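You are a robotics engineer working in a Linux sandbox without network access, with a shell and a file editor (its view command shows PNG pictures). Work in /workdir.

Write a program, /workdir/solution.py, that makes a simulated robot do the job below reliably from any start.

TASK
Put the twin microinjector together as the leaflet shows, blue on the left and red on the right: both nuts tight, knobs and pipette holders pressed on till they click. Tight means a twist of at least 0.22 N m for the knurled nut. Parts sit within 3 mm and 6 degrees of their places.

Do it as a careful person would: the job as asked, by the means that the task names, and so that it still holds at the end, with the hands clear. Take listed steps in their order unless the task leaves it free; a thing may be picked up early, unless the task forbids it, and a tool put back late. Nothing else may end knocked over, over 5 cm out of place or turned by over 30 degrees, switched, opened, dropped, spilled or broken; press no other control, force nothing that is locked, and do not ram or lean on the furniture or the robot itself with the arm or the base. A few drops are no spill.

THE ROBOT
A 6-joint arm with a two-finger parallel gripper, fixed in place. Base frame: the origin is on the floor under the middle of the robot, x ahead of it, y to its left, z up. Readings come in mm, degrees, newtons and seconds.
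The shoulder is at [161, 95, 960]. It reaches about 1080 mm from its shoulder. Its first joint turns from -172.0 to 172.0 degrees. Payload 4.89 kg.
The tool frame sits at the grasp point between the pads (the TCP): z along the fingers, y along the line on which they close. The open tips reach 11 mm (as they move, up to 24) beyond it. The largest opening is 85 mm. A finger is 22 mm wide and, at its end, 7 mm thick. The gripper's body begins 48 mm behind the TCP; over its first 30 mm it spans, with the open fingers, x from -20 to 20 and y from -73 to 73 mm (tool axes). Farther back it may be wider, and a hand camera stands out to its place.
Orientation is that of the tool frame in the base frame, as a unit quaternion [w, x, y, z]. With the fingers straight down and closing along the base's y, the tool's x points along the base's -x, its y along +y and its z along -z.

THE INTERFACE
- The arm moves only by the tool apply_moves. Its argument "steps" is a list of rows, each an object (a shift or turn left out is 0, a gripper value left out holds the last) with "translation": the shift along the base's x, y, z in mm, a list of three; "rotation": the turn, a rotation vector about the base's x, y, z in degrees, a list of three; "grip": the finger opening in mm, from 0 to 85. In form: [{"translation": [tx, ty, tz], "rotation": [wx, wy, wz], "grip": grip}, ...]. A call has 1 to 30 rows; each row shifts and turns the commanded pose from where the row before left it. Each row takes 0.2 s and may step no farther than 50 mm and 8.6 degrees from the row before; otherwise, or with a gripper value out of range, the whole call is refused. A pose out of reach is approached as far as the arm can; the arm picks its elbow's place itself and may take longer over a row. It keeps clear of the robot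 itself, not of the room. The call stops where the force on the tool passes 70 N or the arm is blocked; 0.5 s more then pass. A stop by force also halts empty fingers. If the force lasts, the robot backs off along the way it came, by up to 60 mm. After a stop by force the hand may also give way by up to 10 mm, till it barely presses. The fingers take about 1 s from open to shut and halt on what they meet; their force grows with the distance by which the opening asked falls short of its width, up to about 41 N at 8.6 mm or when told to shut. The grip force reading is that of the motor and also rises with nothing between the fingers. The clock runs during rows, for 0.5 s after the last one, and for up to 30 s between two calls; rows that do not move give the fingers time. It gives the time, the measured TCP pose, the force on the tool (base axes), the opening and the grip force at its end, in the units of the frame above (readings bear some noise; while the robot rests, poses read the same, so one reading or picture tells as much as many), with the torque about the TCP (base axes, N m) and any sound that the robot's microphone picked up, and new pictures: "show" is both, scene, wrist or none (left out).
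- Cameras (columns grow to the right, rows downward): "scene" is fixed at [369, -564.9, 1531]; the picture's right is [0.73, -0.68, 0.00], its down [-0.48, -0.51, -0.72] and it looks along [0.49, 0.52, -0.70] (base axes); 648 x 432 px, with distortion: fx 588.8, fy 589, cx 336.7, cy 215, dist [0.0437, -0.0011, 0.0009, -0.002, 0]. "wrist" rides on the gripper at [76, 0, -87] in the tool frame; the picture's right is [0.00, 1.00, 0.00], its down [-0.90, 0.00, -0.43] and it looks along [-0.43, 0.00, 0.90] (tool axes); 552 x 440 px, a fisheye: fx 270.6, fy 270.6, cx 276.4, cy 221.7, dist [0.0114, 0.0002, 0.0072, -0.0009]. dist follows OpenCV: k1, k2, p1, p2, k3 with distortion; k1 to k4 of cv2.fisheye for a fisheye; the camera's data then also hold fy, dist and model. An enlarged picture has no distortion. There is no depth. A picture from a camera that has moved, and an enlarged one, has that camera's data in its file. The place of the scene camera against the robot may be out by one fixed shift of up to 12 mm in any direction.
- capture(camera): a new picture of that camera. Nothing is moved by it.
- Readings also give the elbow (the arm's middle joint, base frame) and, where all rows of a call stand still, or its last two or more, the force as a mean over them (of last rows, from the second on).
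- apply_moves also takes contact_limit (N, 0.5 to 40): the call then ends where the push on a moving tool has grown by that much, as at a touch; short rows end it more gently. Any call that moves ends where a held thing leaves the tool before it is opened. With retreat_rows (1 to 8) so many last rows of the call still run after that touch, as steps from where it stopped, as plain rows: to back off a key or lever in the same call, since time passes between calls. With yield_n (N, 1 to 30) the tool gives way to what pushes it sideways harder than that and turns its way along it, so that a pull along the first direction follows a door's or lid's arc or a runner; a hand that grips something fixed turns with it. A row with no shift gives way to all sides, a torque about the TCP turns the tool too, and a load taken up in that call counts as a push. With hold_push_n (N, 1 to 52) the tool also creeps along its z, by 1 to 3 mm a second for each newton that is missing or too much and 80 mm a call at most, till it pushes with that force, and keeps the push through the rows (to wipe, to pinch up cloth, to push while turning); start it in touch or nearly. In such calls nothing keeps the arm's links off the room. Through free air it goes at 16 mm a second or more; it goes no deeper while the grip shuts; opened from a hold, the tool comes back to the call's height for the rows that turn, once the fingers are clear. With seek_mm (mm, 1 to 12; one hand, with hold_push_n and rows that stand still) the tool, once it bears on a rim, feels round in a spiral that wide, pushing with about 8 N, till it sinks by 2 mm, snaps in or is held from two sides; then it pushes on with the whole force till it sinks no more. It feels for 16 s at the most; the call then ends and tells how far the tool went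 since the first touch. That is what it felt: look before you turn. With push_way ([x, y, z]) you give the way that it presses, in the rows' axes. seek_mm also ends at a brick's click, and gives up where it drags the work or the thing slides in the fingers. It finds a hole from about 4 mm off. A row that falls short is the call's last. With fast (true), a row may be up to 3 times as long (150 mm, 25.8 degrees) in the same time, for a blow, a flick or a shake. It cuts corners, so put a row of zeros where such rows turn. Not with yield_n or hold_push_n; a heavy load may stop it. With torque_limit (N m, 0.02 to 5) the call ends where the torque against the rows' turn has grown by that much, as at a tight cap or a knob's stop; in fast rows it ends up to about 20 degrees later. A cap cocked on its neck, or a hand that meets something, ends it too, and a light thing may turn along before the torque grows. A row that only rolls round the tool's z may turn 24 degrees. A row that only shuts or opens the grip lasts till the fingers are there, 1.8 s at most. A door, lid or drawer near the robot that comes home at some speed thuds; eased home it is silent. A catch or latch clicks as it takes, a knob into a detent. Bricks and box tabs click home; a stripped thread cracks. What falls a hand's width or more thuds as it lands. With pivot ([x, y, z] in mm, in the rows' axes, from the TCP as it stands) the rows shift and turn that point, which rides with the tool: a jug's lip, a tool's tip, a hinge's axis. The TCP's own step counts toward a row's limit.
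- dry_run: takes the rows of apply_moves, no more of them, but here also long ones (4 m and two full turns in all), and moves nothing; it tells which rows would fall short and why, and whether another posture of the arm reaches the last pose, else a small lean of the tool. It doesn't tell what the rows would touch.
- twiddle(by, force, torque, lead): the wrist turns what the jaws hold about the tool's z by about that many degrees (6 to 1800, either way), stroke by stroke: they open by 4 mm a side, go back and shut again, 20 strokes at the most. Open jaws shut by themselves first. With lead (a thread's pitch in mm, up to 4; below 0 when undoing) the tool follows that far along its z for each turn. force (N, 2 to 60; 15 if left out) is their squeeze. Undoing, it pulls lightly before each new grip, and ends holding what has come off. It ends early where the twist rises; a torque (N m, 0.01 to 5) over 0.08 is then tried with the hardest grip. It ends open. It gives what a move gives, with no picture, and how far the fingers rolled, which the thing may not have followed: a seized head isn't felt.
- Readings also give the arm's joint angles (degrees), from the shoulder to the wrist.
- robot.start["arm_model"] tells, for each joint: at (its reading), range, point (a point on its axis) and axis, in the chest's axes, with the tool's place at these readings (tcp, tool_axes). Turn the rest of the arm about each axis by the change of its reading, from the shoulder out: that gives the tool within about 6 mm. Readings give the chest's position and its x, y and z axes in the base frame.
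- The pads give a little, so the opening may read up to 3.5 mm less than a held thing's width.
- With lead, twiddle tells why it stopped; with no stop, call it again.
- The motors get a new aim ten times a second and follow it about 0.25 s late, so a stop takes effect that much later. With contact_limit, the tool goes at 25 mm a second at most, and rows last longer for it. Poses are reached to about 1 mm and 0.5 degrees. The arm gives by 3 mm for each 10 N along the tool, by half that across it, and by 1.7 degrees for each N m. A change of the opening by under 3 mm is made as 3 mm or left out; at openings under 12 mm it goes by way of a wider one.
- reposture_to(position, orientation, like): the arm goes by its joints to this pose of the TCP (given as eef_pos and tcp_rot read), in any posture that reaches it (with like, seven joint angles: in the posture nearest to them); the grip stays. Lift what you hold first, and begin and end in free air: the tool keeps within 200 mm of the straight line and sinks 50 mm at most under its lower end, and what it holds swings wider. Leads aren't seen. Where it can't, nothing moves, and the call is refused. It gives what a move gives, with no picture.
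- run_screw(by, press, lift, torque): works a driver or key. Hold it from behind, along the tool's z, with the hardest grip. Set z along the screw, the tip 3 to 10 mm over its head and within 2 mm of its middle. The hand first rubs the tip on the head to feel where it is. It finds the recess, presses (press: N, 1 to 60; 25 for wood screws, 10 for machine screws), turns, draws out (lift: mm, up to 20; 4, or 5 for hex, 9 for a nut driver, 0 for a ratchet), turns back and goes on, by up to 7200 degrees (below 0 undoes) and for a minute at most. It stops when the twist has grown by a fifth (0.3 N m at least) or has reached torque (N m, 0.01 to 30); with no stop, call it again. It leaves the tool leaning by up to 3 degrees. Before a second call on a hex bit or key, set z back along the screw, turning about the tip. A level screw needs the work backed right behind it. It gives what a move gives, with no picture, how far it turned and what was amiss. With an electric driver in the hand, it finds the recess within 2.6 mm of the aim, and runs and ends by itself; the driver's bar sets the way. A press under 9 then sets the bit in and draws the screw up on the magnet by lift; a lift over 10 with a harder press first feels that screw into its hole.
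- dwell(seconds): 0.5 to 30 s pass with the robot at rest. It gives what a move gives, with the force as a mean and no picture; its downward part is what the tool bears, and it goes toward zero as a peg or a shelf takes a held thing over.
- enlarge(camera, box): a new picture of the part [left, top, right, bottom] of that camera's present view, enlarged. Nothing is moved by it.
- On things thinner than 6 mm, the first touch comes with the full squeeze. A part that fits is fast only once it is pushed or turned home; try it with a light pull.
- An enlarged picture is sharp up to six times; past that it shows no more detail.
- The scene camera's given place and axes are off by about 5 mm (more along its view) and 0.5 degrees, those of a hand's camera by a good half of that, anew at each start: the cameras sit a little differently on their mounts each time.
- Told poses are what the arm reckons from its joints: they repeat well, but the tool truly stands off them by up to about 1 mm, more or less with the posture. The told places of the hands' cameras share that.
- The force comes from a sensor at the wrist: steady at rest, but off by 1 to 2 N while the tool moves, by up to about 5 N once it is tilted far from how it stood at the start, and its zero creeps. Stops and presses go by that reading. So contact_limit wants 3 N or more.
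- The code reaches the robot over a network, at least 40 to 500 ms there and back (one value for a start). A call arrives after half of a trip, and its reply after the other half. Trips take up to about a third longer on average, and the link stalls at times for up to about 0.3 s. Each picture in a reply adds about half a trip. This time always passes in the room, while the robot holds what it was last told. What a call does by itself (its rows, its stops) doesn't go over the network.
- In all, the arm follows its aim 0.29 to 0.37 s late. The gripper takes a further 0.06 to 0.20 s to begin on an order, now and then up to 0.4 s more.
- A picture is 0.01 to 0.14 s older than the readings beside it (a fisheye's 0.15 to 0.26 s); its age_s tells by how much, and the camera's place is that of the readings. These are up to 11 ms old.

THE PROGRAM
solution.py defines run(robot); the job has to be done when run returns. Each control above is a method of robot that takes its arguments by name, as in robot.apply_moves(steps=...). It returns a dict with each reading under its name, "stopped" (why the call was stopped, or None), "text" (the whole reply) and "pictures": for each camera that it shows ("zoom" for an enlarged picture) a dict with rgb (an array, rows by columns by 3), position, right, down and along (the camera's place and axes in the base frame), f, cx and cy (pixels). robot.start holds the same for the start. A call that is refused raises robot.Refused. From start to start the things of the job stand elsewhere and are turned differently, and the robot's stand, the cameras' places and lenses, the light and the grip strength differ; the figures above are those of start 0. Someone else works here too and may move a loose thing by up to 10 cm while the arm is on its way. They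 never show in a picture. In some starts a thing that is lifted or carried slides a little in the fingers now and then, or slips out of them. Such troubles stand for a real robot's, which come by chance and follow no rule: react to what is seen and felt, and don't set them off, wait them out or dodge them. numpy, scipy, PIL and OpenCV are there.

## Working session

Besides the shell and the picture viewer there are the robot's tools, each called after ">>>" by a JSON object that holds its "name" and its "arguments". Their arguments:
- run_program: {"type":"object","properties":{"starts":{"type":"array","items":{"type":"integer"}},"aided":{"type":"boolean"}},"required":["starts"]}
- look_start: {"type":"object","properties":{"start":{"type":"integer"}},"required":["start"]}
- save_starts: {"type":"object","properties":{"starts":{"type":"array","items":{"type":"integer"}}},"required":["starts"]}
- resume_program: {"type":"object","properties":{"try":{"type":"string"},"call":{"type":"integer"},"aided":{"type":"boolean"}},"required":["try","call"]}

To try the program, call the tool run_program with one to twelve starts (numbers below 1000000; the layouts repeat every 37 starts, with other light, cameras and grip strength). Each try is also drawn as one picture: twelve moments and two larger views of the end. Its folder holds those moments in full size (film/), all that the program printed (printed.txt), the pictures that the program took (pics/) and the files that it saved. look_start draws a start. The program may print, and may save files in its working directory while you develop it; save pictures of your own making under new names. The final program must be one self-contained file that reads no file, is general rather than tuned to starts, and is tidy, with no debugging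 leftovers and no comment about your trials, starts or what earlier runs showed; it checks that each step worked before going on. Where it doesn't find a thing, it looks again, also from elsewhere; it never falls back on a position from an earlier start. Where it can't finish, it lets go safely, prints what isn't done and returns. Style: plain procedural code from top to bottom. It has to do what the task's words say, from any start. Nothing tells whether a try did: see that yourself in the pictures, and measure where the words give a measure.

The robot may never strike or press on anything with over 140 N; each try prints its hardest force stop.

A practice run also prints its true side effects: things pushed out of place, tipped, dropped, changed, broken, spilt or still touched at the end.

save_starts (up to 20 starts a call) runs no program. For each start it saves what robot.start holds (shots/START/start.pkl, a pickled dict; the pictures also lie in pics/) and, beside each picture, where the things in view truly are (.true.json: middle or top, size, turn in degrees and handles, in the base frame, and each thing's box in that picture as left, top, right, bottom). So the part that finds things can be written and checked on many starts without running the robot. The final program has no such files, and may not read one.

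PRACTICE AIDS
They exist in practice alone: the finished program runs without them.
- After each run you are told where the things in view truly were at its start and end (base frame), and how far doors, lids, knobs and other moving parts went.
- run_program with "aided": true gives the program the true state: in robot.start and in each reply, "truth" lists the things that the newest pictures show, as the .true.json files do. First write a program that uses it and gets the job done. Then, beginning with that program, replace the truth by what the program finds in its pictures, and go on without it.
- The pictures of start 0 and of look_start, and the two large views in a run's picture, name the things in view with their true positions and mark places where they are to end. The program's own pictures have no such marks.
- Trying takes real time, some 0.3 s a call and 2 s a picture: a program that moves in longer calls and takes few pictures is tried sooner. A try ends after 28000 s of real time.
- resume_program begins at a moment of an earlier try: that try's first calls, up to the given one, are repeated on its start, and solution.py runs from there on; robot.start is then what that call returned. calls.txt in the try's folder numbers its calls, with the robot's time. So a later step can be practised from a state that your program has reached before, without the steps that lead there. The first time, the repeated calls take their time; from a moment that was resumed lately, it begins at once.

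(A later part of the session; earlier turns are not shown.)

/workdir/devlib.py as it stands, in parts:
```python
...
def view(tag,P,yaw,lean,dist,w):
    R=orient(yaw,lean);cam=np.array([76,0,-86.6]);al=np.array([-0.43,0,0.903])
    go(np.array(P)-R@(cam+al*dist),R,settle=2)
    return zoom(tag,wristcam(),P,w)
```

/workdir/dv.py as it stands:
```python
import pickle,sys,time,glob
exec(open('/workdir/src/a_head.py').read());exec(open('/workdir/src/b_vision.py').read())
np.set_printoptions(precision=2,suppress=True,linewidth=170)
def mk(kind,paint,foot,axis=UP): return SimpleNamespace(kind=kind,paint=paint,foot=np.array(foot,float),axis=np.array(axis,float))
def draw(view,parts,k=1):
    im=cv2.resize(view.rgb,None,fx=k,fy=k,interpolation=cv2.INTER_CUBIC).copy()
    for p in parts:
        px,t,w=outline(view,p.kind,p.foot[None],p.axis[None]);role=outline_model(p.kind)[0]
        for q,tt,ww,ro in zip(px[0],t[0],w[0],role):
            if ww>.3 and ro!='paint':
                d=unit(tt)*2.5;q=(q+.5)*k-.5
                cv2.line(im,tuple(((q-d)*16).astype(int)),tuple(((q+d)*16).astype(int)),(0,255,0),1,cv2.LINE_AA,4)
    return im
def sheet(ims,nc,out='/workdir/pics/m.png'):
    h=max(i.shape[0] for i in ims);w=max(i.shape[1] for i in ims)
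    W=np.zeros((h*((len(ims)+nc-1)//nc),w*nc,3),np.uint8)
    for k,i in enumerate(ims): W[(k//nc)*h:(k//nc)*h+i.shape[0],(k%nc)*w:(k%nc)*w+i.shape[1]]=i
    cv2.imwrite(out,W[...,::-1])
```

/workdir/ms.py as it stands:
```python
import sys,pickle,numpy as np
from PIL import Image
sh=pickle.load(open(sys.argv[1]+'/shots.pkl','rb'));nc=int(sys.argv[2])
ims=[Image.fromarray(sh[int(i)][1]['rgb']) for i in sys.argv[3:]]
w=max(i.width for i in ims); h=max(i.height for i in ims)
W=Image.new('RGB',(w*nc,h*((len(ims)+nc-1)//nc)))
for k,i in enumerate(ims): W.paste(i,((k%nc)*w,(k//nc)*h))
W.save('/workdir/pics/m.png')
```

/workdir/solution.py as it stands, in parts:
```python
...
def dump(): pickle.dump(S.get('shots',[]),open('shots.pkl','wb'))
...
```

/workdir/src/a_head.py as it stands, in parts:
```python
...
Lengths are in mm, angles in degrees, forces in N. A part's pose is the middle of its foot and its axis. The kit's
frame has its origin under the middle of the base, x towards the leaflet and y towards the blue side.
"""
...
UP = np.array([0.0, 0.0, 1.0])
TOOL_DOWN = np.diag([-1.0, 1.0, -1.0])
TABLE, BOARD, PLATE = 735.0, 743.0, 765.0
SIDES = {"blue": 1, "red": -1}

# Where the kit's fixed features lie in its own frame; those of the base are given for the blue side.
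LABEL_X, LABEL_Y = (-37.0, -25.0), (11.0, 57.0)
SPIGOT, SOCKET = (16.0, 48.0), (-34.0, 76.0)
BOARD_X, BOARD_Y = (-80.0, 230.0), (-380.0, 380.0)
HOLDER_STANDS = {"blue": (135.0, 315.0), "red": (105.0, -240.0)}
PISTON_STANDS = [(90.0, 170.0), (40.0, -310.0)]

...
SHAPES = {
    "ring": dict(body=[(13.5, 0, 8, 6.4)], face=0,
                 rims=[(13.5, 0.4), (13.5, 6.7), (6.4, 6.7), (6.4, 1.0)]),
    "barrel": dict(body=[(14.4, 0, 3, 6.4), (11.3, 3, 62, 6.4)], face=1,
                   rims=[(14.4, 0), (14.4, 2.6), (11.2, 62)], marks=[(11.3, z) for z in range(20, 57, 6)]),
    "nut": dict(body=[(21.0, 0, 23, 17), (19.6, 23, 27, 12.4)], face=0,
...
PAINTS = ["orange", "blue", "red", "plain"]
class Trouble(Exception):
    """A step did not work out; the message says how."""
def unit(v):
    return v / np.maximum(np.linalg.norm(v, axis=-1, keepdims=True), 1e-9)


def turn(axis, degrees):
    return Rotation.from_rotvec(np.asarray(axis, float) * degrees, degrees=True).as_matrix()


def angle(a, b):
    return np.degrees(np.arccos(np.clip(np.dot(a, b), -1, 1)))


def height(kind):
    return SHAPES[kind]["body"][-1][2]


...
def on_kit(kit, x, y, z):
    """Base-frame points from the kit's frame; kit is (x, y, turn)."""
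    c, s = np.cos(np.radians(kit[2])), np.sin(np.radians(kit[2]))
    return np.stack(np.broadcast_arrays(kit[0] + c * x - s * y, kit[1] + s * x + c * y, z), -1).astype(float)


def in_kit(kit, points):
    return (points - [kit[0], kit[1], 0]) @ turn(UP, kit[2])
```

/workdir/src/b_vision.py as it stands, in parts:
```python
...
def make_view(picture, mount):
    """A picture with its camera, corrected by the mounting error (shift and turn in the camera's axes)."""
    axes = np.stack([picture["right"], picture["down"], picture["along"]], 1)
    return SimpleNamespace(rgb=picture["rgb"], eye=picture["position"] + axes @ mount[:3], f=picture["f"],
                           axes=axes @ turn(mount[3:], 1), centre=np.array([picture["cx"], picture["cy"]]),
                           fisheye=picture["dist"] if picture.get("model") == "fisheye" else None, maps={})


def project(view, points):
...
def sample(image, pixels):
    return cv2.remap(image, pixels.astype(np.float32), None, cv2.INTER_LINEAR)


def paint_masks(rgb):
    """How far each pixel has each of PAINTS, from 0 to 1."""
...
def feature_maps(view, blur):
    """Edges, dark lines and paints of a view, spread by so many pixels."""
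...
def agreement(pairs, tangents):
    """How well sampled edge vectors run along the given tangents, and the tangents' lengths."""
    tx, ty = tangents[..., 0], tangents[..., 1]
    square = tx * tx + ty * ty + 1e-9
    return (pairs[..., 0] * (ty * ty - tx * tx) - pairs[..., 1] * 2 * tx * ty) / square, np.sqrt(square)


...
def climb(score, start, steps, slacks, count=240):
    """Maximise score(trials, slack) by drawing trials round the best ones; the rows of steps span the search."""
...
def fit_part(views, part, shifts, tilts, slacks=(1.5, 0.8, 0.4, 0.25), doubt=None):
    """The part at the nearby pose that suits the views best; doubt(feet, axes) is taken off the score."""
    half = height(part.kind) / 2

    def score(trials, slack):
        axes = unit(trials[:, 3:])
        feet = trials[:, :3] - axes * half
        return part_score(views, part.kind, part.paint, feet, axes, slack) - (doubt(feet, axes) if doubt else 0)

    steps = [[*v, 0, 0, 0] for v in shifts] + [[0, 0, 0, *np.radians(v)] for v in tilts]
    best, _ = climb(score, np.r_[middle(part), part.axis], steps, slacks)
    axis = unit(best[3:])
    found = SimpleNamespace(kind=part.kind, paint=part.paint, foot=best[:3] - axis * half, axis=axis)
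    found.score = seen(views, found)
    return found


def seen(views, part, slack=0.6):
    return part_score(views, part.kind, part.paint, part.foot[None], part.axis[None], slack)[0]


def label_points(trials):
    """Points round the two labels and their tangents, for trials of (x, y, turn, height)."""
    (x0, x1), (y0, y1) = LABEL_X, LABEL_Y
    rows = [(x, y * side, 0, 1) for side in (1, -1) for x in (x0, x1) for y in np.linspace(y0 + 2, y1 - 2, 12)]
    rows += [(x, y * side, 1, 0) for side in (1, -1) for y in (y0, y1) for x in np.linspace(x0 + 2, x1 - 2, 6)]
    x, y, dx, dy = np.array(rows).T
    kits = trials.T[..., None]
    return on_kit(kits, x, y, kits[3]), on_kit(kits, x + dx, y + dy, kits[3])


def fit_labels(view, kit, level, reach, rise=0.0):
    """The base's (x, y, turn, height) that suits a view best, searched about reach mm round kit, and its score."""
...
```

```bash
cd /workdir && cat ex6.py ex7.py; python ms.py runs/005_start12 1 0; cat shots/12/pics/*wrist*.true.json | head -c 3000; ls shots/12 shots/12/pics; ls runs/011_start12; cat runs/011_start12/printed.txt | head -50
```

```text
def tip(g): return 11+np.sqrt(56.7**2-(g/2-5.5)**2)-43
def sc(tag,P,w=110):
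    zoom(tag,S['robot'].start['pictures']['scene'],P,w,'scene')
def pick(tag,P,z,d,sq,yaw=0):
    go([S['p'][0],S['p'][1],930]);go([P[0],P[1],930],orient(yaw),grip=d+14)
    go([P[0],P[1],z+15]);brief(tag+' down',go([P[0],P[1],z],contact_limit=8))
    brief(tag+' grip',grip(max(0,d-sq)))
    go([P[0],P[1],930]);brief(tag+' up',S['r'])
    zoom(tag,wristcam(),S['p']+[0,0,-20],200)
def put(tag,P,z,drop,lim=8):
    go([P[0],P[1],930],orient(0));go([P[0],P[1],z+drop+6],settle=2)
    zoom(tag,wristcam(),S['p']+[0,0,-20],200)
    for zz in list(np.arange(z+drop+2,z,-max(3,drop/5)))+[z,z-2,z-4]:
        r=go([P[0],P[1],zz],contact_limit=lim)
        print(tag,'to',round(zz,1),r['eef_pos'],r['wrist_force'],r['torque'],r['stopped'] and 'STOP',[k for k in r if 'sound' in k or 'hear' in k])
        if r['stopped']: break
    brief(tag+' end',r)


def press(tag,n,dz=1.5):
    for i in range(n):
        r=note(S['robot'].apply_moves(steps=[{'translation':[0,0,-dz]},{},{}]))
        ex={k:r[k] for k in r if k not in('stopped','text','time_s','eef_pos','tcp_rot','wrist_force','mean force','torque','finger_gap','grip_force','joint angles','elbow','chest position','chest axes','truth','pictures') and 'joints' not in k}
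        print(tag,r['eef_pos'],r['mean force'],r['finger_gap'],ex,r['stopped'])
        if r['mean force'][2]>45 or r['stopped']: break
    S['cp']=S['p'].copy();go(S['p'])
def run(robot):
    S['robot']=robot
    r=note(robot.apply_moves(steps=[{}],show='both'));robot.start.update(r)
    o=np.array([-.3,-.8,0]);B=np.array([700,-80,771]);sp=B+[16,48,0]+o
    brief('g',grip(0))
    for i in range(5):
        r=note(robot.apply_moves(steps=[{'rotation':[0,0,-1.0]},{},{}]));print(r['tcp_rot'],r['torque'])
        if abs(r['torque'][2])>0.3:break
    grip(60);S['cp'],S['cR']=S['p'],S['R']
    go(S['p']+[0,0,120]);sc('nut',sp+[0,0,40])
    pick('piston',np.array([805,17,0])+o,743+41+24,22,9)
    put('piston',sp,851+25,42)
    grip(40);go(S['p']+[0,0,100]);sc('piston',sp+[0,0,60])
    def pk(tag,P,z,d,sq):
        go([S['p'][0],S['p'][1],980]);go([P[0],P[1],980],orient(0),grip=d+14)
        go([P[0],P[1],z+15]);brief(tag+' down',go([P[0],P[1],z],contact_limit=8))
        brief(tag+' grip',grip(0))
        go([P[0],P[1],z+40],step=8);go([P[0],P[1],980]);brief(tag+' up',S['r'])
        zoom(tag,wristcam(),S['p']+[0,0,-20],200)
    pk('knob',np.array([781,173,0])+o,743+3+22.5,41,9)
    go([sp[0],sp[1],980]);go([sp[0],sp[1],910]);brief('touch',go([sp[0],sp[1],880],contact_limit=5))
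    press('knob',16)
    sc('knob',sp+[0,0,80])
    grip(60);go(S['p']+[0,0,100]);sc('knob',sp+[0,0,60])
    pk('pip',np.array([835,235,0])+o,743+24+24,13,9)
    sc('pip',S['p']+[0,0,-20])
    so=B+[-34.5,76,0]+o
    go([so[0],so[1],980]);go([so[0],so[1],930],orient(-60));sc('pip',so+[0,0,90],160)
    dump()
def tip(g): return 11+np.sqrt(56.7**2-(g/2-5.5)**2)-43
def sc(tag,P,w=110):
    zoom(tag,S['robot'].start['pictures']['scene'],P,w,'scene')
def pick(tag,P,z,d,sq,yaw=0):
    go([S['p'][0],S['p'][1],930]);go([P[0],P[1],930],orient(yaw),grip=d+14)
    go([P[0],P[1],z+15]);brief(tag+' down',go([P[0],P[1],z],contact_limit=8))
    brief(tag+' grip',grip(max(0,d-sq)))
    go([P[0],P[1],930]);brief(tag+' up',S['r'])
    zoom(tag,wristcam(),S['p']+[0,0,-20],200)
def put(tag,P,z,drop,lim=8):
    go([P[0],P[1],930],orient(0));go([P[0],P[1],z+drop+6],settle=2)
    zoom(tag,wristcam(),S['p']+[0,0,-20],200)
    for zz in list(np.arange(z+drop+2,z,-max(3,drop/5)))+[z,z-2,z-4]:
        r=go([P[0],P[1],zz],contact_limit=lim)
        print(tag,'to',round(zz,1),r['eef_pos'],r['wrist_force'],r['torque'],r['stopped'] and 'STOP',[k for k in r if 'sound' in k or 'hear' in k])
        if r['stopped']: break
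    brief(tag+' end',r)


def press(tag,n,dz=1.5):
    for i in range(n):
        r=note(S['robot'].apply_moves(steps=[{'translation':[0,0,-dz]},{},{}]))
        ex={k:r[k] for k in r if k not in('stopped','text','time_s','eef_pos','tcp_rot','wrist_force','mean force','torque','finger_gap','grip_force','joint angles','elbow','chest position','chest axes','truth','pictures') and 'joints' not in k}
        print(tag,r['eef_pos'],r['mean force'],r['finger_gap'],ex,r['stopped'])
        if r['mean force'][2]>45 or r['stopped']: break
    S['cp']=S['p'].copy();go(S['p'])

def run(robot):
    S['robot']=robot
    r=note(robot.apply_moves(steps=[{}],show='both'));robot.start.update(r)
    o=np.array([-.3,-.8,0]);B=np.array([700,-80,771]);sp=B+[16,48,0]+o
    so=B+[-34.5,76,0]+o
    # holder: bottom 747 at TCP 790.4
    dz=790.4-747
    go([so[0],so[1],930],orient(0))
    go([so[0],so[1],785+dz+25]);sc('pip',so+[0,0,70],130);zoom('pip',wristcam(),S['p']+[0,0,-20],200)
    brief('touch',go([so[0],so[1],760+dz],contact_limit=5))
    press('pip',16)
    sc('pip',so+[0,0,70],130)
    for i in range(3):
        r=note(robot.apply_moves(steps=[{'translation':[0,0,1]},{},{}]));print('pull',r['eef_pos'],r['mean force'])
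    go(S['p']);grip(30);go([so[0],so[1],980])
    def pk(tag,P,z,d,sq):
        go([S['p'][0],S['p'][1],980]);go([P[0],P[1],980],orient(0),grip=d+14)
        go([P[0],P[1],z+15]);go([P[0],P[1],z],contact_limit=8)
        brief(tag+' grip',grip(0))
        go([P[0],P[1],z+40],step=8);go([P[0],P[1],980])
        zoom(tag,wristcam(),S['p']+[0,0,-20],200)
    pk('knob',np.array([840,110,0])+o,743+3+22.5,41,9)
    go([sp[0],sp[1],980]);go([sp[0],sp[1],910]);brief('touch',go([sp[0],sp[1],880],contact_limit=5))
    press('knob',16)
    sc('knob',sp+[0,0,80])
    for i in range(3):
        r=note(robot.apply_moves(steps=[{'translation':[0,0,1]},{},{}]));print('pull',r['eef_pos'],r['mean force'])
    go(S['p'])
    grip(60);go(S['p']+[0,0,100]);sc('knob',sp+[0,0,60])
    dump()
{"time_s": 0.0, "things": [{"name": "seal ring", "centre": [644.0, 150.0, 747.0], "size": [27.0, 27.0, 8.0], "yaw": 18.0, "tilt": 0, "foot_top_z": [743.0, 751.0], "box": [338, 207, 357, 225]}, {"name": "injector barrel", "centre": [880.0, 102.0, 774.0], "size": [29.0, 29.0, 62.0], "yaw": 44.0, "tilt": 0, "foot_top_z": [743.0, 805.0], "box": [297, 320, 316, 354]}, {"name": "blue piston", "centre": [805.0, 17.0, 774.0], "size": [22.0, 22.0, 62.0], "yaw": -103.0, "tilt": 0, "foot_top_z": [743.0, 805.0], "box": [253, 295, 267, 324]}, {"name": "seal ring", "centre": [707.0, -239.0, 747.0], "size": [27.0, 27.0, 8.0], "yaw": 147.0, "tilt": 0, "foot_top_z": [743.0, 751.0], "box": [110, 241, 125, 256]}, {"name": "injector barrel", "centre": [751.0, -321.0, 774.0], "size": [29.0, 29.0, 62.0], "yaw": 12.0, "tilt": 0, "foot_top_z": [743.0, 805.0], "box": [69, 257, 99, 291]}, {"name": "red piston", "centre": [886.0, -326.0, 774.0], "size": [22.0, 22.0, 62.0], "yaw": 6.0, "tilt": 0, "foot_top_z": [743.0, 805.0], "box":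 [93, 311, 115, 338]}, {"name": "knurled nut", "centre": [698.0, 214.0, 756.0], "size": [42.0, 42.0, 27.0], "yaw": -52.0, "tilt": 0, "foot_top_z": [743.0, 770.0], "box": [366, 234, 397, 265]}, {"name": "blue knob", "centre": [781.0, 173.0, 752.0], "size": [41.0, 41.0, 18.0], "yaw": -154.0, "tilt": 0, "foot_top_z": [743.0, 761.0], "box": [337, 276, 364, 301]}, {"name": "blue pipette holder", "centre": [835.0, 235.0, 793.0], "size": [13.0, 13.0, 92.0], "yaw": -90.0, "tilt": 0, "foot_top_z": [747.0, 839.0]}, {"name": "knurled nut", "centre": [819.0, -223.0, 756.0], "size": [42.0, 42.0, 27.0], "yaw": -161.0, "tilt": 0, "foot_top_z": [743.0, 770.0], "box": [125, 287, 144, 310]}, {"name": "red knob", "centre": [810.0, -407.0, 752.0], "size": [41.0, 41.0, 18.0], "yaw": 158.0, "tilt": 0, "foot_top_z": [743.0, 761.0], "box": [60, 276, 80, 297]}, {"name": "red pipette holder", "centre": [805.0, -320.0, 793.0], "size": [13.0, 13.0, 92.0], "yaw": -90.0, "tilt": 0, "foot_top_z": [747.0, 839.0], "box": [72, 287, 101, 322]}, {"name": "injector base", "centre": [700.0, -80.0, 771.0], "size": [190.0, 110.0, 57.0], "yaw": -90.0, "tilt": 0, "foot_top_z": [743.0, 800.0], "box": [137, 217, 259, 282]}, {"name": "injector kit board", "centre": [775.0, -80.0, 761.0], "size": [760.0, 310.0, 52.0], "yaw": -90.0, "tilt": 0, "foot_top_z": [735.0, 787.0], "box": [28, 199, 433, 330]}]}shots/12:
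pics
start.pkl

shots/12/pics:
000_scene.json
000_scene.png
000_scene.true.json
000_wrist.json
000_wrist.png
000_wrist.true.json
calls.txt
film
film.png
pics
printed.txt
shots.pkl
solution.py
shot 0 pip
shot 1 pip
touch | time_s: 353.3; eef_pos: [665.8, -4.8, 820.0]; tcp_rot: [0.0, 0.001, 1.0, 0.002]; wrist_force: [2.6, 0.5, -4.2]; torque: [-0.11, -0.07, -0.01]; finger_gap: 13.2; grip_force: 48.7; stopped in row 2: the force on the tool changed by as much as was asked; the commanded pose now lies on the row's line, as far along as the tool got
pip [665.7, -4.9, 820.5] [2.58, 1.07, -1.17] 13.2 {} None
pip [665.7, -4.9, 820.5] [2.43, 1.46, 1.29] 13.2 {} None
pip [665.7, -4.9, 819.7] [2.07, 1.8, 4.04] 13.2 {} None
pip [665.5, -4.9, 819.0] [2.07, 1.91, 4.14] 13.2 {} None
pip [665.5, -5.1, 817.2] [1.76, 1.61, 4.14] 13.2 {} None
pip [665.7, -4.8, 816.4] [1.2, 1.79, 6.01] 13.2 {} None
pip [665.7, -4.8, 816.1] [0.81, 1.81, 7.46] 13.2 {} None
pip [665.5, -5.0, 815.5] [-0.18, 2.0, 11.0] 13.2 {} None
pip [665.5, -5.0, 815.0] [-0.85, 2.14, 13.46] 13.2 {} None
pip [665.8, -5.0, 814.4] [-1.47, 2.33, 15.91] 13.2 {} None
pip [665.8, -5.0, 813.9] [-2.06, 2.46, 18.33] 13.2 {} None
pip [665.6, -5.0, 810.5] [-0.33, 2.51, 13.76] 13.2 {'heard': 'snap'} None
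pip [665.5, -5.0, 810.5] [-0.62, 2.54, 15.38] 13.2 {} None
pip [665.6, -5.0, 810.5] [-1.78, 2.83, 19.88] 13.2 {} None
pip [665.6, -5.0, 810.5] [-2.38, 3.05, 22.37] 13.2 {} None
pip [665.6, -5.0, 810.4] [-3.47, 3.37, 27.05] 13.2 {} None
shot 2 pip
pull [665.6, -4.9, 810.4] [-2.91, 3.31, 24.86]
pull [665.6, -4.9, 810.4] [-2.34, 3.15, 22.58]
pull [665.6, -5.0, 810.4] [-1.77, 2.98, 20.28]
knob grip | time_s: 405.4; eef_pos: [839.3, 109.5, 764.9]; tcp_rot: [0.002, -0.003, 1.0, -0.002]; wrist_force: [-0.4, -0.5, 11.5]; mean force: [-1.06, 1.07, 10.92]; torque: [0.03, 0.23, -0.04]; finger_gap: 41.2; grip_force: 47.4
shot 3 knob
touch | time_s: 416.5; eef_pos: [715.7, -32.5, 886.2]; tcp_rot: [-0.001, -0.002, 1.0, -0.002]; wrist_force: [0.2, 0.5, 1.3]; torque: [-0.07, -0.01, 0.0]; finger_gap: 41.2; grip_force: 47.0; stopped in row 1: the force on the tool changed by as much as was asked; the commanded pose now lies on the row's line, as far along as the tool got
knob [715.3, -32.7, 886.1] [1.56, 0.63, 4.22] 41.2 {} None
knob [715.5, -32.4, 886.1] [0.08, -0.72, 6.51] 41.2 {} None
knob [715.3, -32.8, 886.0] [1.02, 0.99, 8.65] 41.2 {} None
knob [715.8, -32.4, 886.0] [-0.83, -0.34, 12.65] 41.2 {} None
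knob [715.8, -33.0, 885.9] [0.12, 1.17, 14.69] 41.2 {} None
knob [715.7, -33.0, 884.9] [-0.37, -0.28, 17.18] 41.2 {'heard': 'snap'} None
knob [715.7, -33.0, 884.9] [-0.45, -0.63, 18.96] 41.2 {} None
knob [715.7, -33.0, 884.9] [-1.33, -0.5, 23.16] 41.2 {} None
knob [715.7, -33.0, 884.8] [-1.7, -0.35, 25.13] 41.2 {} None
knob [715.8, -32.9, 883.1] [-1.25, -0.43, 25.86] 40.8 {} None
knob [715.8, -32.9, 883.1] [-1.88, -0.39, 27.3] 40.8 {} None
knob [715.9, -32.8, 882.9] [-2.75, -0.03, 31.3] 40.8 {} None
knob [716.0, -32.8, 882.9] [-3.31, 0.02, 33.67] 40.8 {} None
knob [716.1, -32.8, 882.8] [-4.25, 0.22, 37.74] 40.8 {} None
knob [716.4, -32.7, 882.3] [-4.51, 0.22, 39.15] 40.8 {} None
knob [716.6, -33.0, 881.1] [-2.33, 0.86, 40.39] 40.8 {} None
shot 4 knob
pull [716.8, -33.0, 880.8] [-1.72, 0.78, 37.53]
pull [716.8, -33.0, 880.8] [-1.21, 0.65, 35.33]
pull [716.8, -33.0, 880.8] [-0.78, 0.49, 33.25]
shot 5 knob
```

View /workdir/start0/pics/000_scene.png

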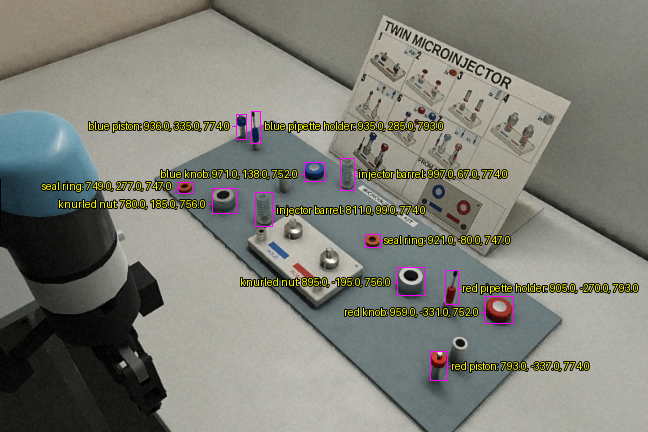

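View /workdir/pics/m.png

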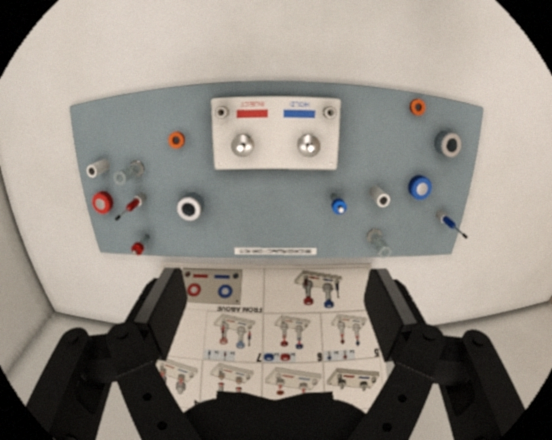

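```bash
cd /workdir && python - <<'E'
import pickle,numpy as np
for s in (0,9,14):
    st=pickle.load(open(f'shots/{s}/start.pkl','rb'))
    print(st.keys()); print(st['eef_pos'],st['tcp_rot'],st['joint angles'])
    if s==0: print(st['arm_model']); print({k:v for k,v in st['pictures']['wrist'].items() if k!='rgb'})
sh=pickle.load(open('runs/005_start12/shots.pkl','rb'))
print({k:v for k,v in sh[0][1].items() if k!='rgb'})
print({k:v for k,v in sh[1][1].items() if k!='rgb'},sh[1][1]['rgb'].shape)
import json,glob
for s in range(24):
    T={}
    for f in glob.glob(f'shots/{s}/pics/*.true.json'):
        for t in json.load(open(f))['things']: T[(t['name'],tuple(t['centre']))]=t
    b=[t for t in T.values() if t['name']=='injector base']
    print(s,len(T),b and b[0]['centre'][:2],[(t['name'],t['tilt'],t['centre'][2]) for t in T.values() if t['tilt']>2])
E
```

```text
dict_keys(['stopped', 'text', 'time_s', 'eef_pos', 'tcp_rot', 'wrist_force', 'torque', 'finger_gap', 'grip_force', 'joint angles', 'elbow', 'chest position', 'chest axes', 'pictures', 'arm_model'])
[427.1, -196.2, 992.6] [-0.001, 0.001, 1.0, -0.001] [-46.8, -9.5, 0.0, 121.2, 111.7, 90.1, -46.8]
{'at': [-46.81, -9.49, 0.0, 121.15, 111.69, 90.12, -46.77], 'range': [[-170.0, 170.0], [-95.0, 112.0], [0.0, 0.0], [2.0, 164.0], [-66.0, 273.0], [-170.0, 170.0], [-175.0, 175.0]], 'point': [[60.0, 0.0, 0.0], [160.6, 94.5, 0.0], [160.6, 94.5, 0.0], [17.1, 55.9, 419.2], [266.5, -209.7, 274.5], [359.1, -122.8, 274.5], [427.4, -195.9, 174.6]], 'axis': [[0.0, 0.0, 1.0], [0.7291, 0.6844, 0.0], [0.0, 0.0, 0.0], [0.7291, 0.6844, 0.0], [-0.7291, -0.6844, 0.0], [-0.6844, 0.7291, -0.0006], [-0.0012, -0.0019, -1.0]], 'slides': [False, False, False, False, False, False, False], 'tcp': [427.3, -196.2, 32.5], 'tool_axes': [[-1.0, 0.0007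, 0.0012], [0.0007, 1.0, -0.0019], [-0.0012, -0.0019, -1.0]]}
{'position': array([ 351.2, -196.2, 1079.1]), 'right': array([ 0.0013,  1.    , -0.0022]), 'down': array([ 9.036e-01, -2.000e-04,  4.283e-01]), 'along': array([ 0.4283, -0.0026, -0.9036]), 'f': 270.6, 'cx': 276.4, 'cy': 221.7, 'fy': 270.6, 'dist': array([ 0.0114,  0.0002,  0.0072, -0.0009]), 'model': 'fisheye', 'age_s': 0.227}
dict_keys(['stopped', 'text', 'time_s', 'eef_pos', 'tcp_rot', 'wrist_force', 'torque', 'finger_gap', 'grip_force', 'joint angles', 'elbow', 'chest position', 'chest axes', 'pictures', 'arm_model'])
[123.6, -632.7, 1043.1] [0.0, 0.0, 1.0, 0.0] [-96.4, 18.9, 0.0, 82.5, 101.3, 90.0, -96.4]
dict_keys(['stopped', 'text', 'time_s', 'eef_pos', 'tcp_rot', 'wrist_force', 'torque', 'finger_gap', 'grip_force', 'joint angles', 'elbow', 'chest position', 'chest axes', 'pictures', 'arm_model'])
[497.3, -115.9, 1090.8] [0.0, 0.0, 1.0, 0.0] [-32.1, -7.7, 0.0, 104.8, 97.2, 90.0, -32.0]
{'position': array([ 654.2,  -79.4, 1166.7]), 'right': array([-5.0e-04,  1.0e+00, -2.4e-03]), 'down': array([0.9038, 0.0015, 0.4281]), 'along': array([ 0.4281, -0.002 , -0.9038]), 'f': 270.6, 'cx': 276.4, 'cy': 221.7, 'fy': 270.6, 'dist': array([ 0.0114,  0.0002,  0.0072, -0.0009]), 'model': 'fisheye', 'age_s': 0.179}
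{'position': array([ 760.7,  -79.9, 1161.1]), 'right': array([-0.    ,  1.    , -0.0024]), 'down': array([9.993e-01, 1.000e-04, 3.620e-02]), 'along': array([ 0.0362, -0.0024, -0.9993]), 'f': 270.6, 'cx': 276.4, 'cy': 221.7, 'fy': 270.6, 'dist': array([ 0.0114,  0.0002,  0.0072, -0.0009]), 'model': 'fisheye', 'age_s': 0.163} (440, 552, 3)
0 12 [] []
1 12 [] [('seal ring', 24, 744.0), ('knurled nut', 17, 754.0)]
2 12 [] [('red knob', 21, 751.0)]
3 12 [] [('seal ring', 32, 745.0), ('red knob', 16, 749.0)]
4 13 [750.0, -30.0] [('knurled nut', 20, 755.0)]
5 12 [] []
6 14 [750.0, -80.0] []
7 13 [] [('knurled nut', 18, 754.0), ('red knob', 16, 749.0)]
8 13 [750.0, 20.0] []
9 12 [] [('seal ring', 36, 746.0)]
10 14 [700.0, -30.0] [('seal ring', 23, 744.0)]
11 12 [] [('seal ring', 36, 746.0), ('injector barrel', 93, 748.0)]
12 14 [700.0, -80.0] []
13 14 [700.0, -30.0] [('red knob', 23, 751.0)]
14 12 [] [('seal ring', 28, 745.0), ('knurled nut', 18, 754.0)]
15 14 [750.0, -80.0] []
16 14 [800.0, -80.0] [('knurled nut', 15, 753.0), ('red knob', 17, 749.0)]
17 12 [] [('red piston', 83, 745.0)]
18 14 [700.0, 70.0] []
19 13 [750.0, -80.0] []
20 12 [] [('seal ring', 20, 743.0)]
21 14 [750.0, -80.0] []
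22 12 [] []
23 14 [600.0, 70.0] [('seal ring', 26, 744.0)]
```

```bash
cd /workdir && python - <<'E'
import re
h=open('src/a_head.py').read()
h=h.replace('''frame has its origin under the middle of the base, x towards the leaflet and y towards the blue side.''',
'''frame has its origin on the table under the middle of the base, x towards the leaflet and y towards the blue side.''')
h=h.replace('''TOOL_DOWN = np.diag([-1.0, 1.0, -1.0])
TABLE, BOARD, PLATE = 735.0, 743.0, 765.0
''','''SHOULDER = np.array([60.0, 0.0, 960.0])
TABLE = 735.0
''')
h=h.replace('''LABEL_X, LABEL_Y = (-37.0, -25.0), (11.0, 57.0)''','''BOARD, PLATE = 8.0, 30.0
LABEL_X, LABEL_Y = (-37.0, -25.0), (10.9, 57.1)''')
h=h.replace('''PISTON_STANDS = [(90.0, 170.0), (40.0, -310.0)]''','''TUBES = [(90.0, 170.0), (40.0, -310.0)]''')
h=h.replace('''kit is (x, y, turn)."""''','''kit is (x, y, turn, height of the table)."""''')
h=h.replace('''kit[1] + s * x + c * y, z), -1).astype(float)''','''kit[1] + s * x + c * y, kit[3] + z), -1)''')
h=h.replace('''(points - [kit[0], kit[1], 0])''','''(points - kit[[0, 1, 3]])''')
open('src/a_head.py','w').write(h)
v=open('src/b_vision.py').read()
v=v[:v.index('def label_points')]+'''def fit_labels(view, kit, reach, rise=0.0):
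    """The kit pose that suits the labels in a view best, sought about reach mm round kit, and its score."""
    (x0, x1), (y0, y1) = LABEL_X, LABEL_Y
    rows = [(x, y * side, 0, 1) for side in (1, -1) for x in (x0, x1) for y in np.linspace(y0 + 2, y1 - 2, 12)]
    rows += [(x, y * side, 1, 0) for side in (1, -1) for y in (y0, y1) for x in np.linspace(x0 + 2, x1 - 2, 6)]
    x, y, dx, dy = np.array(rows).T
    inside = np.linspace(y0 + 4, y1 - 4, 5)

    def score(trials, slack):
        lines, paints = feature_maps(view, slack * view.f / np.linalg.norm(on_kit(kit, x0, 0, PLATE) - view.eye))
        kits = trials.T[..., None]
        here, ahead = (project(view, on_kit(kits, x + k * dx, y + k * dy, PLATE)) for k in (0, 1))
        edges = agreement(sample(lines, here), ahead - here)[0].mean(1)
        colour = sum(sample(paints, project(view, on_kit(kits, (x0 + x1) / 2, inside * side, PLATE)))
                     [..., PAINTS.index(paint)].mean(1) for paint, side in SIDES.items()) / 2
        return edges * (0.5 + 0.5 * colour) + 0.2 * (colour - 1)

    steps = np.diag([reach, reach, reach * 0.7, rise])[:4 if rise else 3]
    return climb(score, kit, steps, [v for v in (3, 1.5, 0.7) if v <= reach] + [0.4, 0.3])


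def spot_labels(view):
    """Rough kit poses from pairs of a blue and a red patch that lie like the labels on a pale plate."""
    x, y = np.meshgrid(np.arange(-450, 451, 1.5), np.arange(-450, 451, 1.5))
    ground = np.stack([x + view.eye[0], y + view.eye[1], np.full_like(x, TABLE + PLATE)], -1)
    masks = paint_masks(sample(view.rgb, project(view, ground)))
    patches = []
    for paint in SIDES:
        _, _, stats, centres = cv2.connectedComponentsWithStats(np.uint8(masks[..., PAINTS.index(paint)] > 0.4))
        areas = stats[:, cv2.CC_STAT_AREA] * 1.5 ** 2
        patches.append(centres[(areas > 200) & (areas < 1000)] * 1.5 - 450 + view.eye[:2])
    kits = []
    for blue, red in product(*patches):
        if abs(np.linalg.norm(blue - red) - sum(LABEL_Y)) < 7:
            yaw = np.degrees(np.arctan2(red[0] - blue[0], blue[1] - red[1]))
            kit = np.r_[on_kit([*(blue + red) / 2, yaw, TABLE], -np.mean(LABEL_X), 0, 0)[:2], yaw, TABLE]
            plate, board = (sample(view.rgb, project(view, on_kit(kit, *np.meshgrid(xs, ys), z)))[..., 0]
                            for xs, ys, z in (([-12, 45], [-15, 0, 15], PLATE), ([90, 130], [-90, -30, 30, 90], BOARD)))
            kits.append((np.median(plate) / (np.median(board) + 5), kit))
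    return [kit for contrast, kit in sorted(kits, key=lambda entry: -entry[0]) if contrast > 1.2]
'''
open('src/b_vision.py','w').write(v)
E
cat > t2.py <<'E'
from dv import *
x=np.load('cal12.npy')[:6]
sh=pickle.load(open('runs/005_start12/shots.pkl','rb'))
v=make_view(sh[0][1],x)
print(spot_labels(v))
for P in ([669,-46,765],[669,-114,765],[716,-80,765],[800,-80,743],[644,160,751],[781,188,761]):
    q=project(v,np.array(P,float));print(q,v.rgb[int(q[1]),int(q[0])],paint_masks(v.rgb)[int(q[1]),int(q[0])])
sh=pickle.load(open('runs/007_start12/shots.pkl','rb'))
V=[make_view(s[1],x) for s in sh]
for v in V[:12:2]: print(fit_labels(v,np.array([703,-77,2,735.]),4,3))
E
python t2.py
```

```text
[array([698.87, -82.1 ,  -0.29, 735.  ])]
[299.87 114.29] [ 62  96 153] [0. 1. 0. 0.]
[252.9  114.04] [186  64  55] [0. 0. 1. 0.]
[276.21 145.35] [227 215 200] [0. 0. 0. 1.]
[275.95 193.63] [127 134 130] [0. 0. 0. 1.]
[423.63 109.45] [185  93  52] [1. 0. 0. 0.]
[429.04 190.49] [ 64  94 147] [0.   0.62 0.   0.38]
(array([699.46, -80.87,   0.02, 735.84]), np.float64(0.7571761446594116))
(array([698.89, -80.6 ,   0.11, 735.5 ]), np.float64(0.7603211433941167))
(array([699.86, -80.8 ,   0.11, 735.61]), np.float64(0.7436502601534124))
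(array([699.98, -81.36,  -0.05, 735.59]), np.float64(0.7635741064712657))
(array([699.7 , -80.68,   0.01, 735.61]), np.float64(0.7427236170994133))
(array([701.07, -80.28,  -0.01, 736.62]), np.float64(0.7599954067495969))
```

```bash
cd /workdir && cat > src/c_arm.py <<'E'


# ---------------------------------------------------------------- the arm, the hand and what stands in their way

def wrist_frame(p, z):
    """For a tool at p pointing along z: the arm's sideways axis and the tool's x at zero roll."""
    offset = p - 242 * z - SHOULDER
    swing = np.arctan2(offset[1], offset[0]) - np.arcsin(min(133.5 / np.hypot(offset[0], offset[1]), 1))
    sideways = np.array([-np.sin(swing), np.cos(swing), 0])
    return sideways, unit(np.cross(sideways, z))


def tool_roll(p, R):
    x = wrist_frame(p, R[:, 2])[1]
    return np.degrees(np.arctan2(R[:, 0] @ np.cross(R[:, 2], x), R[:, 0] @ x))


def tool_axes(yaw, lean):
    """The tool pointing down, then leant towards the heading yaw; the camera is on its near side."""
    return turn(UP, yaw) @ turn([0, 1, 0], -lean) @ np.diag([-1.0, 1.0, -1.0])


def wrist_points(p, R):
    """Points along the wrist, ending on the forearm, in the plane of the shoulder."""
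    sideways, x = wrist_frame(p, R[:, 2])
    wrist = p - 242 * R[:, 2]
    return np.array([p - 190 * R[:, 2], wrist] + [wrist + 99.7 * x - k * sideways for k in (0, 67, 133.5)])


def reachable(p, R, stretch=806):
    sideways = wrist_frame(p, R[:, 2])[0]
    return (260 < np.linalg.norm(wrist_points(p, R)[-1] - SHOULDER) < stretch and abs(R[:, 2] @ sideways) < 0.85
            and R[:, 2] @ np.cross(sideways, UP) > -0.75 and abs(tool_roll(p, R)) < 165)


def fingertip(gap):
    """How far the tips reach beyond the TCP at an opening."""
    return np.sqrt(56.7 ** 2 - (gap / 2 - 5.5) ** 2) - 32


@lru_cache(None)
def hand_points(gap):
    """Points on the hand's skin in the tool frame: pads, fingers, links, body, cable box and camera."""
    y, tip = gap / 2, fingertip(gap)
    boxes = [((-11, 11), (y, y + 7.5), (tip - 38, tip), 4), ((-7.5, 7.5), (y + 7.5, y + 13.5), (tip - 42, tip - 6.5), 6),
             ((-14, 14), (y + 2, y + 33), (tip - 58, tip - 44), 8), ((-19.5, 19.5), (18, 63 + y / 4), (-100, tip - 56), 12),
             ((-19.5, 19.5), (0, 20), (-99, -48.5), 8), ((-36, 36), (0, 36), (-155, -99), 15),
             ((-54, -30), (0, 15), (-123, -82), 12), ((30, 98), (0, 14), (-117, -82), 12)]
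    points = []
    for *spans, step in boxes:
        grid = np.array(list(product(*(np.linspace(a, b, int(np.ceil((b - a) / step)) + 1) for a, b in spans))))
        points.append(grid[(np.isclose(grid, grid.min(0)) | np.isclose(grid, grid.max(0))).any(1)])
    return np.vstack(points + [block * [1, -1, 1] for block in points])


def frame_along(axis):
    across = unit(np.cross(axis, UP if abs(axis[2]) < 0.9 else [0, 1, 0]))
    return np.stack([across, np.cross(axis, across), axis], 1)


def part_points(part):
    """Points on the skin of a part."""
    around = np.radians(np.arange(0, 360, 20))
    local = [(r * np.cos(a), r * np.sin(a), z) for r, z0, z1, _ in SHAPES[part.kind]["body"]
             for z in np.linspace(z0, z1, int((z1 - z0) / 10) + 2) for a in around]
    return part.foot + np.array(local) @ frame_along(part.axis).T


def part_solids(part, margin):
    """A solid is (middle, axes, half sizes, is round, the margin wanted round it)."""
    return [(part.foot + part.axis * (z0 + z1) / 2, frame_along(part.axis), (r, r, (z1 - z0) / 2), True, margin)
            for r, z0, z1, _ in SHAPES[part.kind]["body"]]


def fixed_solids(kit):
    """The table, board, base, stands, leaflet and the wall behind it."""
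    axes = turn(UP, kit[2])

    def block(xs, ys, zs, margin):
        return on_kit(kit, *np.mean([xs, ys, zs], 1)), axes, np.ptp([xs, ys, zs], 1) / 2, False, margin

    def post(x, y, radius, top, margin):
        return on_kit(kit, x, y, top / 2), axes, (radius, radius, top / 2), True, margin

    solids = [block((-2000, 2000), (-2000, 2000), (-400, 0), 0.9), block(BOARD_X, BOARD_Y, (-20, BOARD), 0.9),
              block((-55, 55), (-95, 95), (0, PLATE), 2), block((440, 900), (-900, 900), (0, 900), 10),
              (on_kit(kit, 352, -20, 112), axes @ turn([0, 1, 0], 29), (42, 212, 152), False, 10)]
    solids += [post(x, y, 10, 52, 3) for x, y in TUBES] + [post(x, y, 9, 28, 1.5) for x, y in HOLDER_STANDS.values()]
    for side in SIDES.values():
        solids += [post(SPIGOT[0], SPIGOT[1] * side, 16.5, 46, 0.5), post(SPIGOT[0], SPIGOT[1] * side, 6, 65, 0.5),
                   post(SOCKET[0], SOCKET[1] * side, 9, 50, 1.5)]
    return solids


def obstacles(job, without=None, extra=()):
    """All that is known to stand about, as arrays; where the parts are not mapped, a slab as tall as any of them."""
    solids = fixed_solids(job.kit) + list(extra)
    if not job.mapped:
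        solids.append((on_kit(job.kit, 0, 0, 0), np.eye(3), (2000, 2000, 105), False, 0))
    for part in job.loose + list(job.fitted.values()):
        if part is not without:
            solids += part_solids(part, 2.5)
    return [np.array(column) for column in zip(*solids)]


def gaps(points, solids):
    """For each solid and point, the distance between them beyond the solid's margin."""
    middles, axes, halves, rounds, margins = solids
    local = np.abs((points - middles[:, None]) @ axes)
    local[rounds, :, 0] = np.hypot(local[rounds, :, 0], local[rounds, :, 1])
    local[rounds, :, 1] = -np.inf
    beyond = local - halves[:, None]
    return np.linalg.norm(np.maximum(beyond, 0), axis=2) + np.minimum(beyond.max(2), 0) - margins[:, None]


def clearance(p, R, skin, solids):
    """The least room round the wrist and the given points of the tool frame."""
    return min(gaps(p + skin @ R.T, solids).min(), gaps(wrist_points(p, R), solids).min() - 65)


def carried(job, p=None, R=None):
    """The held part in the base frame, with the tool as it stands or at the given pose."""
    p, R = (job.p, job.R) if p is None else (p, R)
    return make_part(job.held.kind, job.held.paint, p + R @ job.held.foot, R @ job.held.axis)


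def glide(start, end, step):
    """Poses on the way from start to end, the end included, that keep the last joint within its range."""
    (p0, R0), (p1, R1) = start, end
    roll0, roll1 = tool_roll(p0, R0), tool_roll(p1, R1)
    count = int(max(np.linalg.norm(p1 - p0) / step, abs(roll1 - roll0) / 8, angle(R0[:, 2], R1[:, 2]) / 8)) + 1
    while True:
        poses = []
        for share in np.linspace(0, 1, count + 1):
            p, z = p0 + share * (p1 - p0), unit(R0[:, 2] + share * (R1[:, 2] - R0[:, 2]))
            x = turn(z, roll0 + share * (roll1 - roll0)) @ wrist_frame(p, z)[1]
            poses.append((p, np.stack([x, np.cross(z, x), z], 1)))
        if all(np.linalg.norm(row["rotation"]) < 8.4 for row in rows_along(poses)):
            return poses[1:]
        count += 1


def rows_along(poses):
    return [{"translation": (p1 - p0).tolist(), "rotation": Rotation.from_matrix(R1 @ R0.T).as_rotvec(True).tolist()}
            for (p0, R0), (p1, R1) in zip(poses, poses[1:])]


def note(job, reply):
    """Keep what a reply tells of the arm."""
    job.reply, job.p = reply, np.array(reply["eef_pos"], float)
    job.R = Rotation.from_quat(np.roll(reply["tcp_rot"], -1)).as_matrix()
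    job.force = np.array(reply.get("mean force", reply["wrist_force"]), float)
    job.clicked = job.clicked or "snap" in str(reply.get("heard", ""))
    return reply


def send(job, rows, rest=1, **options):
    """Run rows and let the arm settle; returns why it stopped early, if it did."""
    rows = rows + [{}] * rest
    for k in range(0, len(rows), 30):
        reply = note(job, job.robot.apply_moves(steps=rows[k:k + 30], **options))
        if reply["stopped"]:
            return reply["stopped"]
    return None


def shift(job, way, step=40, **options):
    """A straight move in rows of about step mm."""
    count = int(np.linalg.norm(way) / step) + 1
    return send(job, [{"translation": (way / count).tolist()}] * count, **options)


def set_grip(job, gap):
    job.gap = int(round(gap))
    send(job, [{"grip": float(gap)}], rest=0)


def route(job, p, R, step):
    """Poses that lead to a goal, rising only as high as it takes to pass all that stands about."""
    solids = obstacles(job)
    skin = np.vstack([hand_points(job.gap)] + ([part_points(job.held)] if job.held else []))
    wanted = min(12, clearance(p, R, skin, solids) - 0.5)
    inward = unit((SHOULDER - (job.p + p) / 2) * [1, 1, 0])
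    for level, pull in product(np.arange(min(job.p[2], p[2]), job.kit[3] + 460, 15), (0, 50, 120)):
        corners = [(job.p, job.R)] + [(q + (UP + inward * pull / 200) * max(level - q[2], 0), axes)
                                      for q, axes in ((job.p, job.R), (p, R))] + [(p, R)]
        if all(reachable(*pose, 812) and clearance(*pose, skin, solids) > wanted
               for pose in glide(corners[1], corners[2], 15)):
            legs = [glide(a, b, step) + [b] for a, b in zip(corners, corners[1:]) if not np.allclose(a[0], b[0])
                    or not np.allclose(a[1], b[1])]
            return corners[:1] + [pose for leg in legs for pose in leg]
    raise Trouble("there is no free way for the hand")


def travel(job, p, R):
    """Go to a pose through free air."""
    for _ in range(3):
        stop = send(job, rows_along(route(job, p, R, 30 if job.held else 48)))
        if stop:
            raise Trouble(f"the move was cut short: {stop}")
        if np.linalg.norm(job.p - p) < 4:
            return
    raise Trouble("the arm does not get to where it is sent")
E
python - <<'E'
h=open('/workdir/src/a_head.py').read()
h=h.replace('''def height(kind):''','''def make_part(kind, paint, foot, axis=UP):
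    return SimpleNamespace(kind=kind, paint=paint, foot=foot, axis=axis)


def height(kind):''')
open('/workdir/src/a_head.py','w').write(h)
v=open('/workdir/src/b_vision.py').read()
v=v.replace("SimpleNamespace(kind=part.kind, paint=part.paint, foot=best[:3] - axis * half, axis=axis)","make_part(part.kind, part.paint, best[:3] - axis * half, axis)")
open('/workdir/src/b_vision.py','w').write(v)
E
cat > src/d_look.py <<'E'


# ---------------------------------------------------------------- looking about

def hand_camera(job):
    """The hand camera's data for the pose at which the tool stands."""
    camera = dict(job.camera, position=job.p + job.R @ job.camera["position"])
    camera.update({name: job.R @ job.camera[name] for name in ("right", "down", "along")})
    return camera


def zoom(job, point, width):
    """An enlarged picture, about width pixels of the hand camera wide, round a point."""
    column, row = project(make_view(hand_camera(job), job.mount), point)
    rows, columns = job.camera["rgb"].shape[:2]
    left, top = int(np.clip(column - width / 2, 0, columns - width)), int(np.clip(row - width / 2, 0, rows - width))
    reply = job.robot.enlarge(camera="wrist", box=[left, top, left + width, top + width])
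    return reply["pictures"]["zoom"]


def look(job, point, yaw, slant, distance, width, row=130):
    """Picture a point from a heading relative to the kit, slant degrees off plumb, so that it shows in that row."""
    off_axis = (row - job.camera["cy"]) / job.camera["f"]
    ray = job.camera["along"] * np.cos(off_axis) + job.camera["down"] * np.sin(off_axis)
    solids = obstacles(job)
    for farther, flatter, straighter in product((1, 1.2, 1.5), (0, 8, 16, 24, -10), (1, 0.6)):
        R = tool_axes(job.kit[2] + yaw * straighter, slant + flatter - angle(ray, UP))
        p = point - R @ (job.camera["position"] + ray * distance * farther)
        if reachable(p, R, 800) and clearance(p, R, hand_points(job.gap), solids) > 10:
            travel(job, p, R)
            return zoom(job, point, int(width / farther))
    return None


def views_of(job, point, yaws, slant, distance, width):
    pictures = [look(job, point, yaw, slant, distance, width) for yaw in yaws]
    return [make_view(picture, job.mount) for picture in pictures if picture]


def find_kit(job):
    """Sweep the table from high up until the labels of the base are seen."""
    bearing = np.degrees(np.arctan2(*(job.p - SHOULDER)[1::-1]))
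    for radius, swing in product((560, 680), (0, 30, -30, 60, -60)):
        heading = bearing + swing * (-1 if bearing > 0 else 1)
        p = SHOULDER + turn(UP, heading) @ [radius, 0, 130]
        send(job, rows_along([(job.p, job.R)] + glide((job.p, job.R), (p, tool_axes(heading, 0)), 48)), rest=2)
        wide = make_view(job.robot.capture(camera="wrist")["pictures"]["wrist"], job.mount)
        for kit in spot_labels(wide):
            kit, score = fit_labels(make_view(zoom(job, on_kit(kit, LABEL_X[0], 0, PLATE), 160), job.mount), kit, 6, 6)
            if score > 0.45:
                job.kit = kit
                return
    raise Trouble("the base is not to be seen")


def calibrate(job):
    """Work out how the hand camera sits on its mount, and the kit's pose, from the labels seen from several sides."""
    corners = np.array([(x, y * side, PLATE) for x in LABEL_X for y in LABEL_Y for side in (1, -1)]).T
    sightings = []
    for yaw, slant, distance, row in ((0, 20, 300, 130), (-55, 8, 250, 90), (-45, 38, 270, 200), (0, 25, 235, 215),
                                      (45, 38, 270, 200), (55, 8, 250, 90)):
        picture = look(job, on_kit(job.kit, LABEL_X[0], 0, PLATE), yaw, slant, distance, 48000 // distance, row)
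        if picture:
            view = make_view(picture, job.mount)
            kit, score = fit_labels(view, job.kit, 5, 4)
            if score > 0.5:
                job.kit = kit
                sightings.append((picture, project(view, on_kit(kit, *corners))))
    if len(sightings) < 3:
        raise Trouble("the labels of the base cannot be measured")

    def misfit(x):
        errors = [project(make_view(picture, x[:6]), on_kit(x[6:], *corners)) - pixels for picture, pixels in sightings]
        return np.r_[np.ravel(errors) / 2, x[:3] / 2, x[3:6] / 0.3]

    best = least_squares(misfit, np.r_[job.mount, job.kit]).x
    job.mount, job.kit = best[:6], best[6:]


def survey_views(job, xs, ys, yaws):
    views = []
    for k, (y, x) in enumerate((y, x) for n, y in enumerate(ys) for x in xs[::(-1) ** n]):
        views += views_of(job, on_kit(job.kit, x, y, 25), yaws[::(-1) ** k], 30, 320, 250)
    return views
E
cat > src/z_collect.py <<'E'


def run(robot):
    job = SimpleNamespace(robot=robot, clicked=False, held=None, gap=85, mount=np.zeros(6), loose=[], fitted={},
                          mapped=False)
    note(job, robot.start)
    camera = robot.start["pictures"]["wrist"]
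    job.camera = dict(camera, position=(camera["position"] - job.p) @ job.R,
                      **{name: camera[name] @ job.R for name in ("right", "down", "along")})
    find_kit(job)
    log("kit", job.kit)
    calibrate(job)
    log("cal", job.kit, job.mount)
    DEV["kit"], DEV["mount"], DEV["first"] = job.kit, job.mount, len(DEV["pics"])
    survey_views(job, (-15, 185), (-330, -110, 110, 330), (-40, 0, 40))
E
cat > src/zz_dev.py <<'E'


# ---- dev only
import pickle, time, traceback
np.set_printoptions(precision=2, suppress=True, linewidth=170)
DEV = dict(pics=[], truth={}, log=[], calls=0, truths=[])
def log(*a):
    DEV["log"].append(f"[{DEV['calls']} p{len(DEV['pics'])}] " + " ".join(str(np.round(x, 2)) if isinstance(x, (float, np.floating)) else str(x) for x in a))
class Spy:
    def __init__(s, robot):
        s.r = robot; s.start = robot.start; s.Refused = robot.Refused; DEV["start_truth"] = robot.start.get("truth")
    def __getattr__(s, name):
        def call(**k):
            r = getattr(s.r, name)(**k); DEV["calls"] += 1
            if "eef_pos" in r: DEV["pose"] = (r["eef_pos"], r["tcp_rot"]); DEV["time"] = r["time_s"]
            if r.get("stopped") or "short" in r["text"]: log("STOP", name, r.get("stopped"), r["text"][-150:] if "short" in r["text"] else "")
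            for pic in (r.get("pictures") or {}).values():
                d = dict(pic); d["rgb"] = cv2.imencode(".png", d["rgb"])[1]; d["truth"] = r.get("truth"); d["pose"] = DEV.get("pose"); d["call"] = DEV["calls"]
                DEV["pics"].append(d)
            return r
        return call
_run = run
def run(robot):
    t0, c0 = time.time(), time.process_time()
    try:
        _run(Spy(robot))
    except Exception:
        print(traceback.format_exc()[-600:])
    finally:
        log("real", time.time() - t0, "cpu", time.process_time() - c0, "sim", DEV.get("time"))
        open("log.txt", "w").write("\n".join(DEV["log"]) + "\n")
        pickle.dump(DEV, open("dev.pkl", "wb"))
E
cat src/a_head.py src/b_vision.py src/c_arm.py src/d_look.py src/z_collect.py src/zz_dev.py > solution.py; python -c "import solution"
```

```text
(no output)
```

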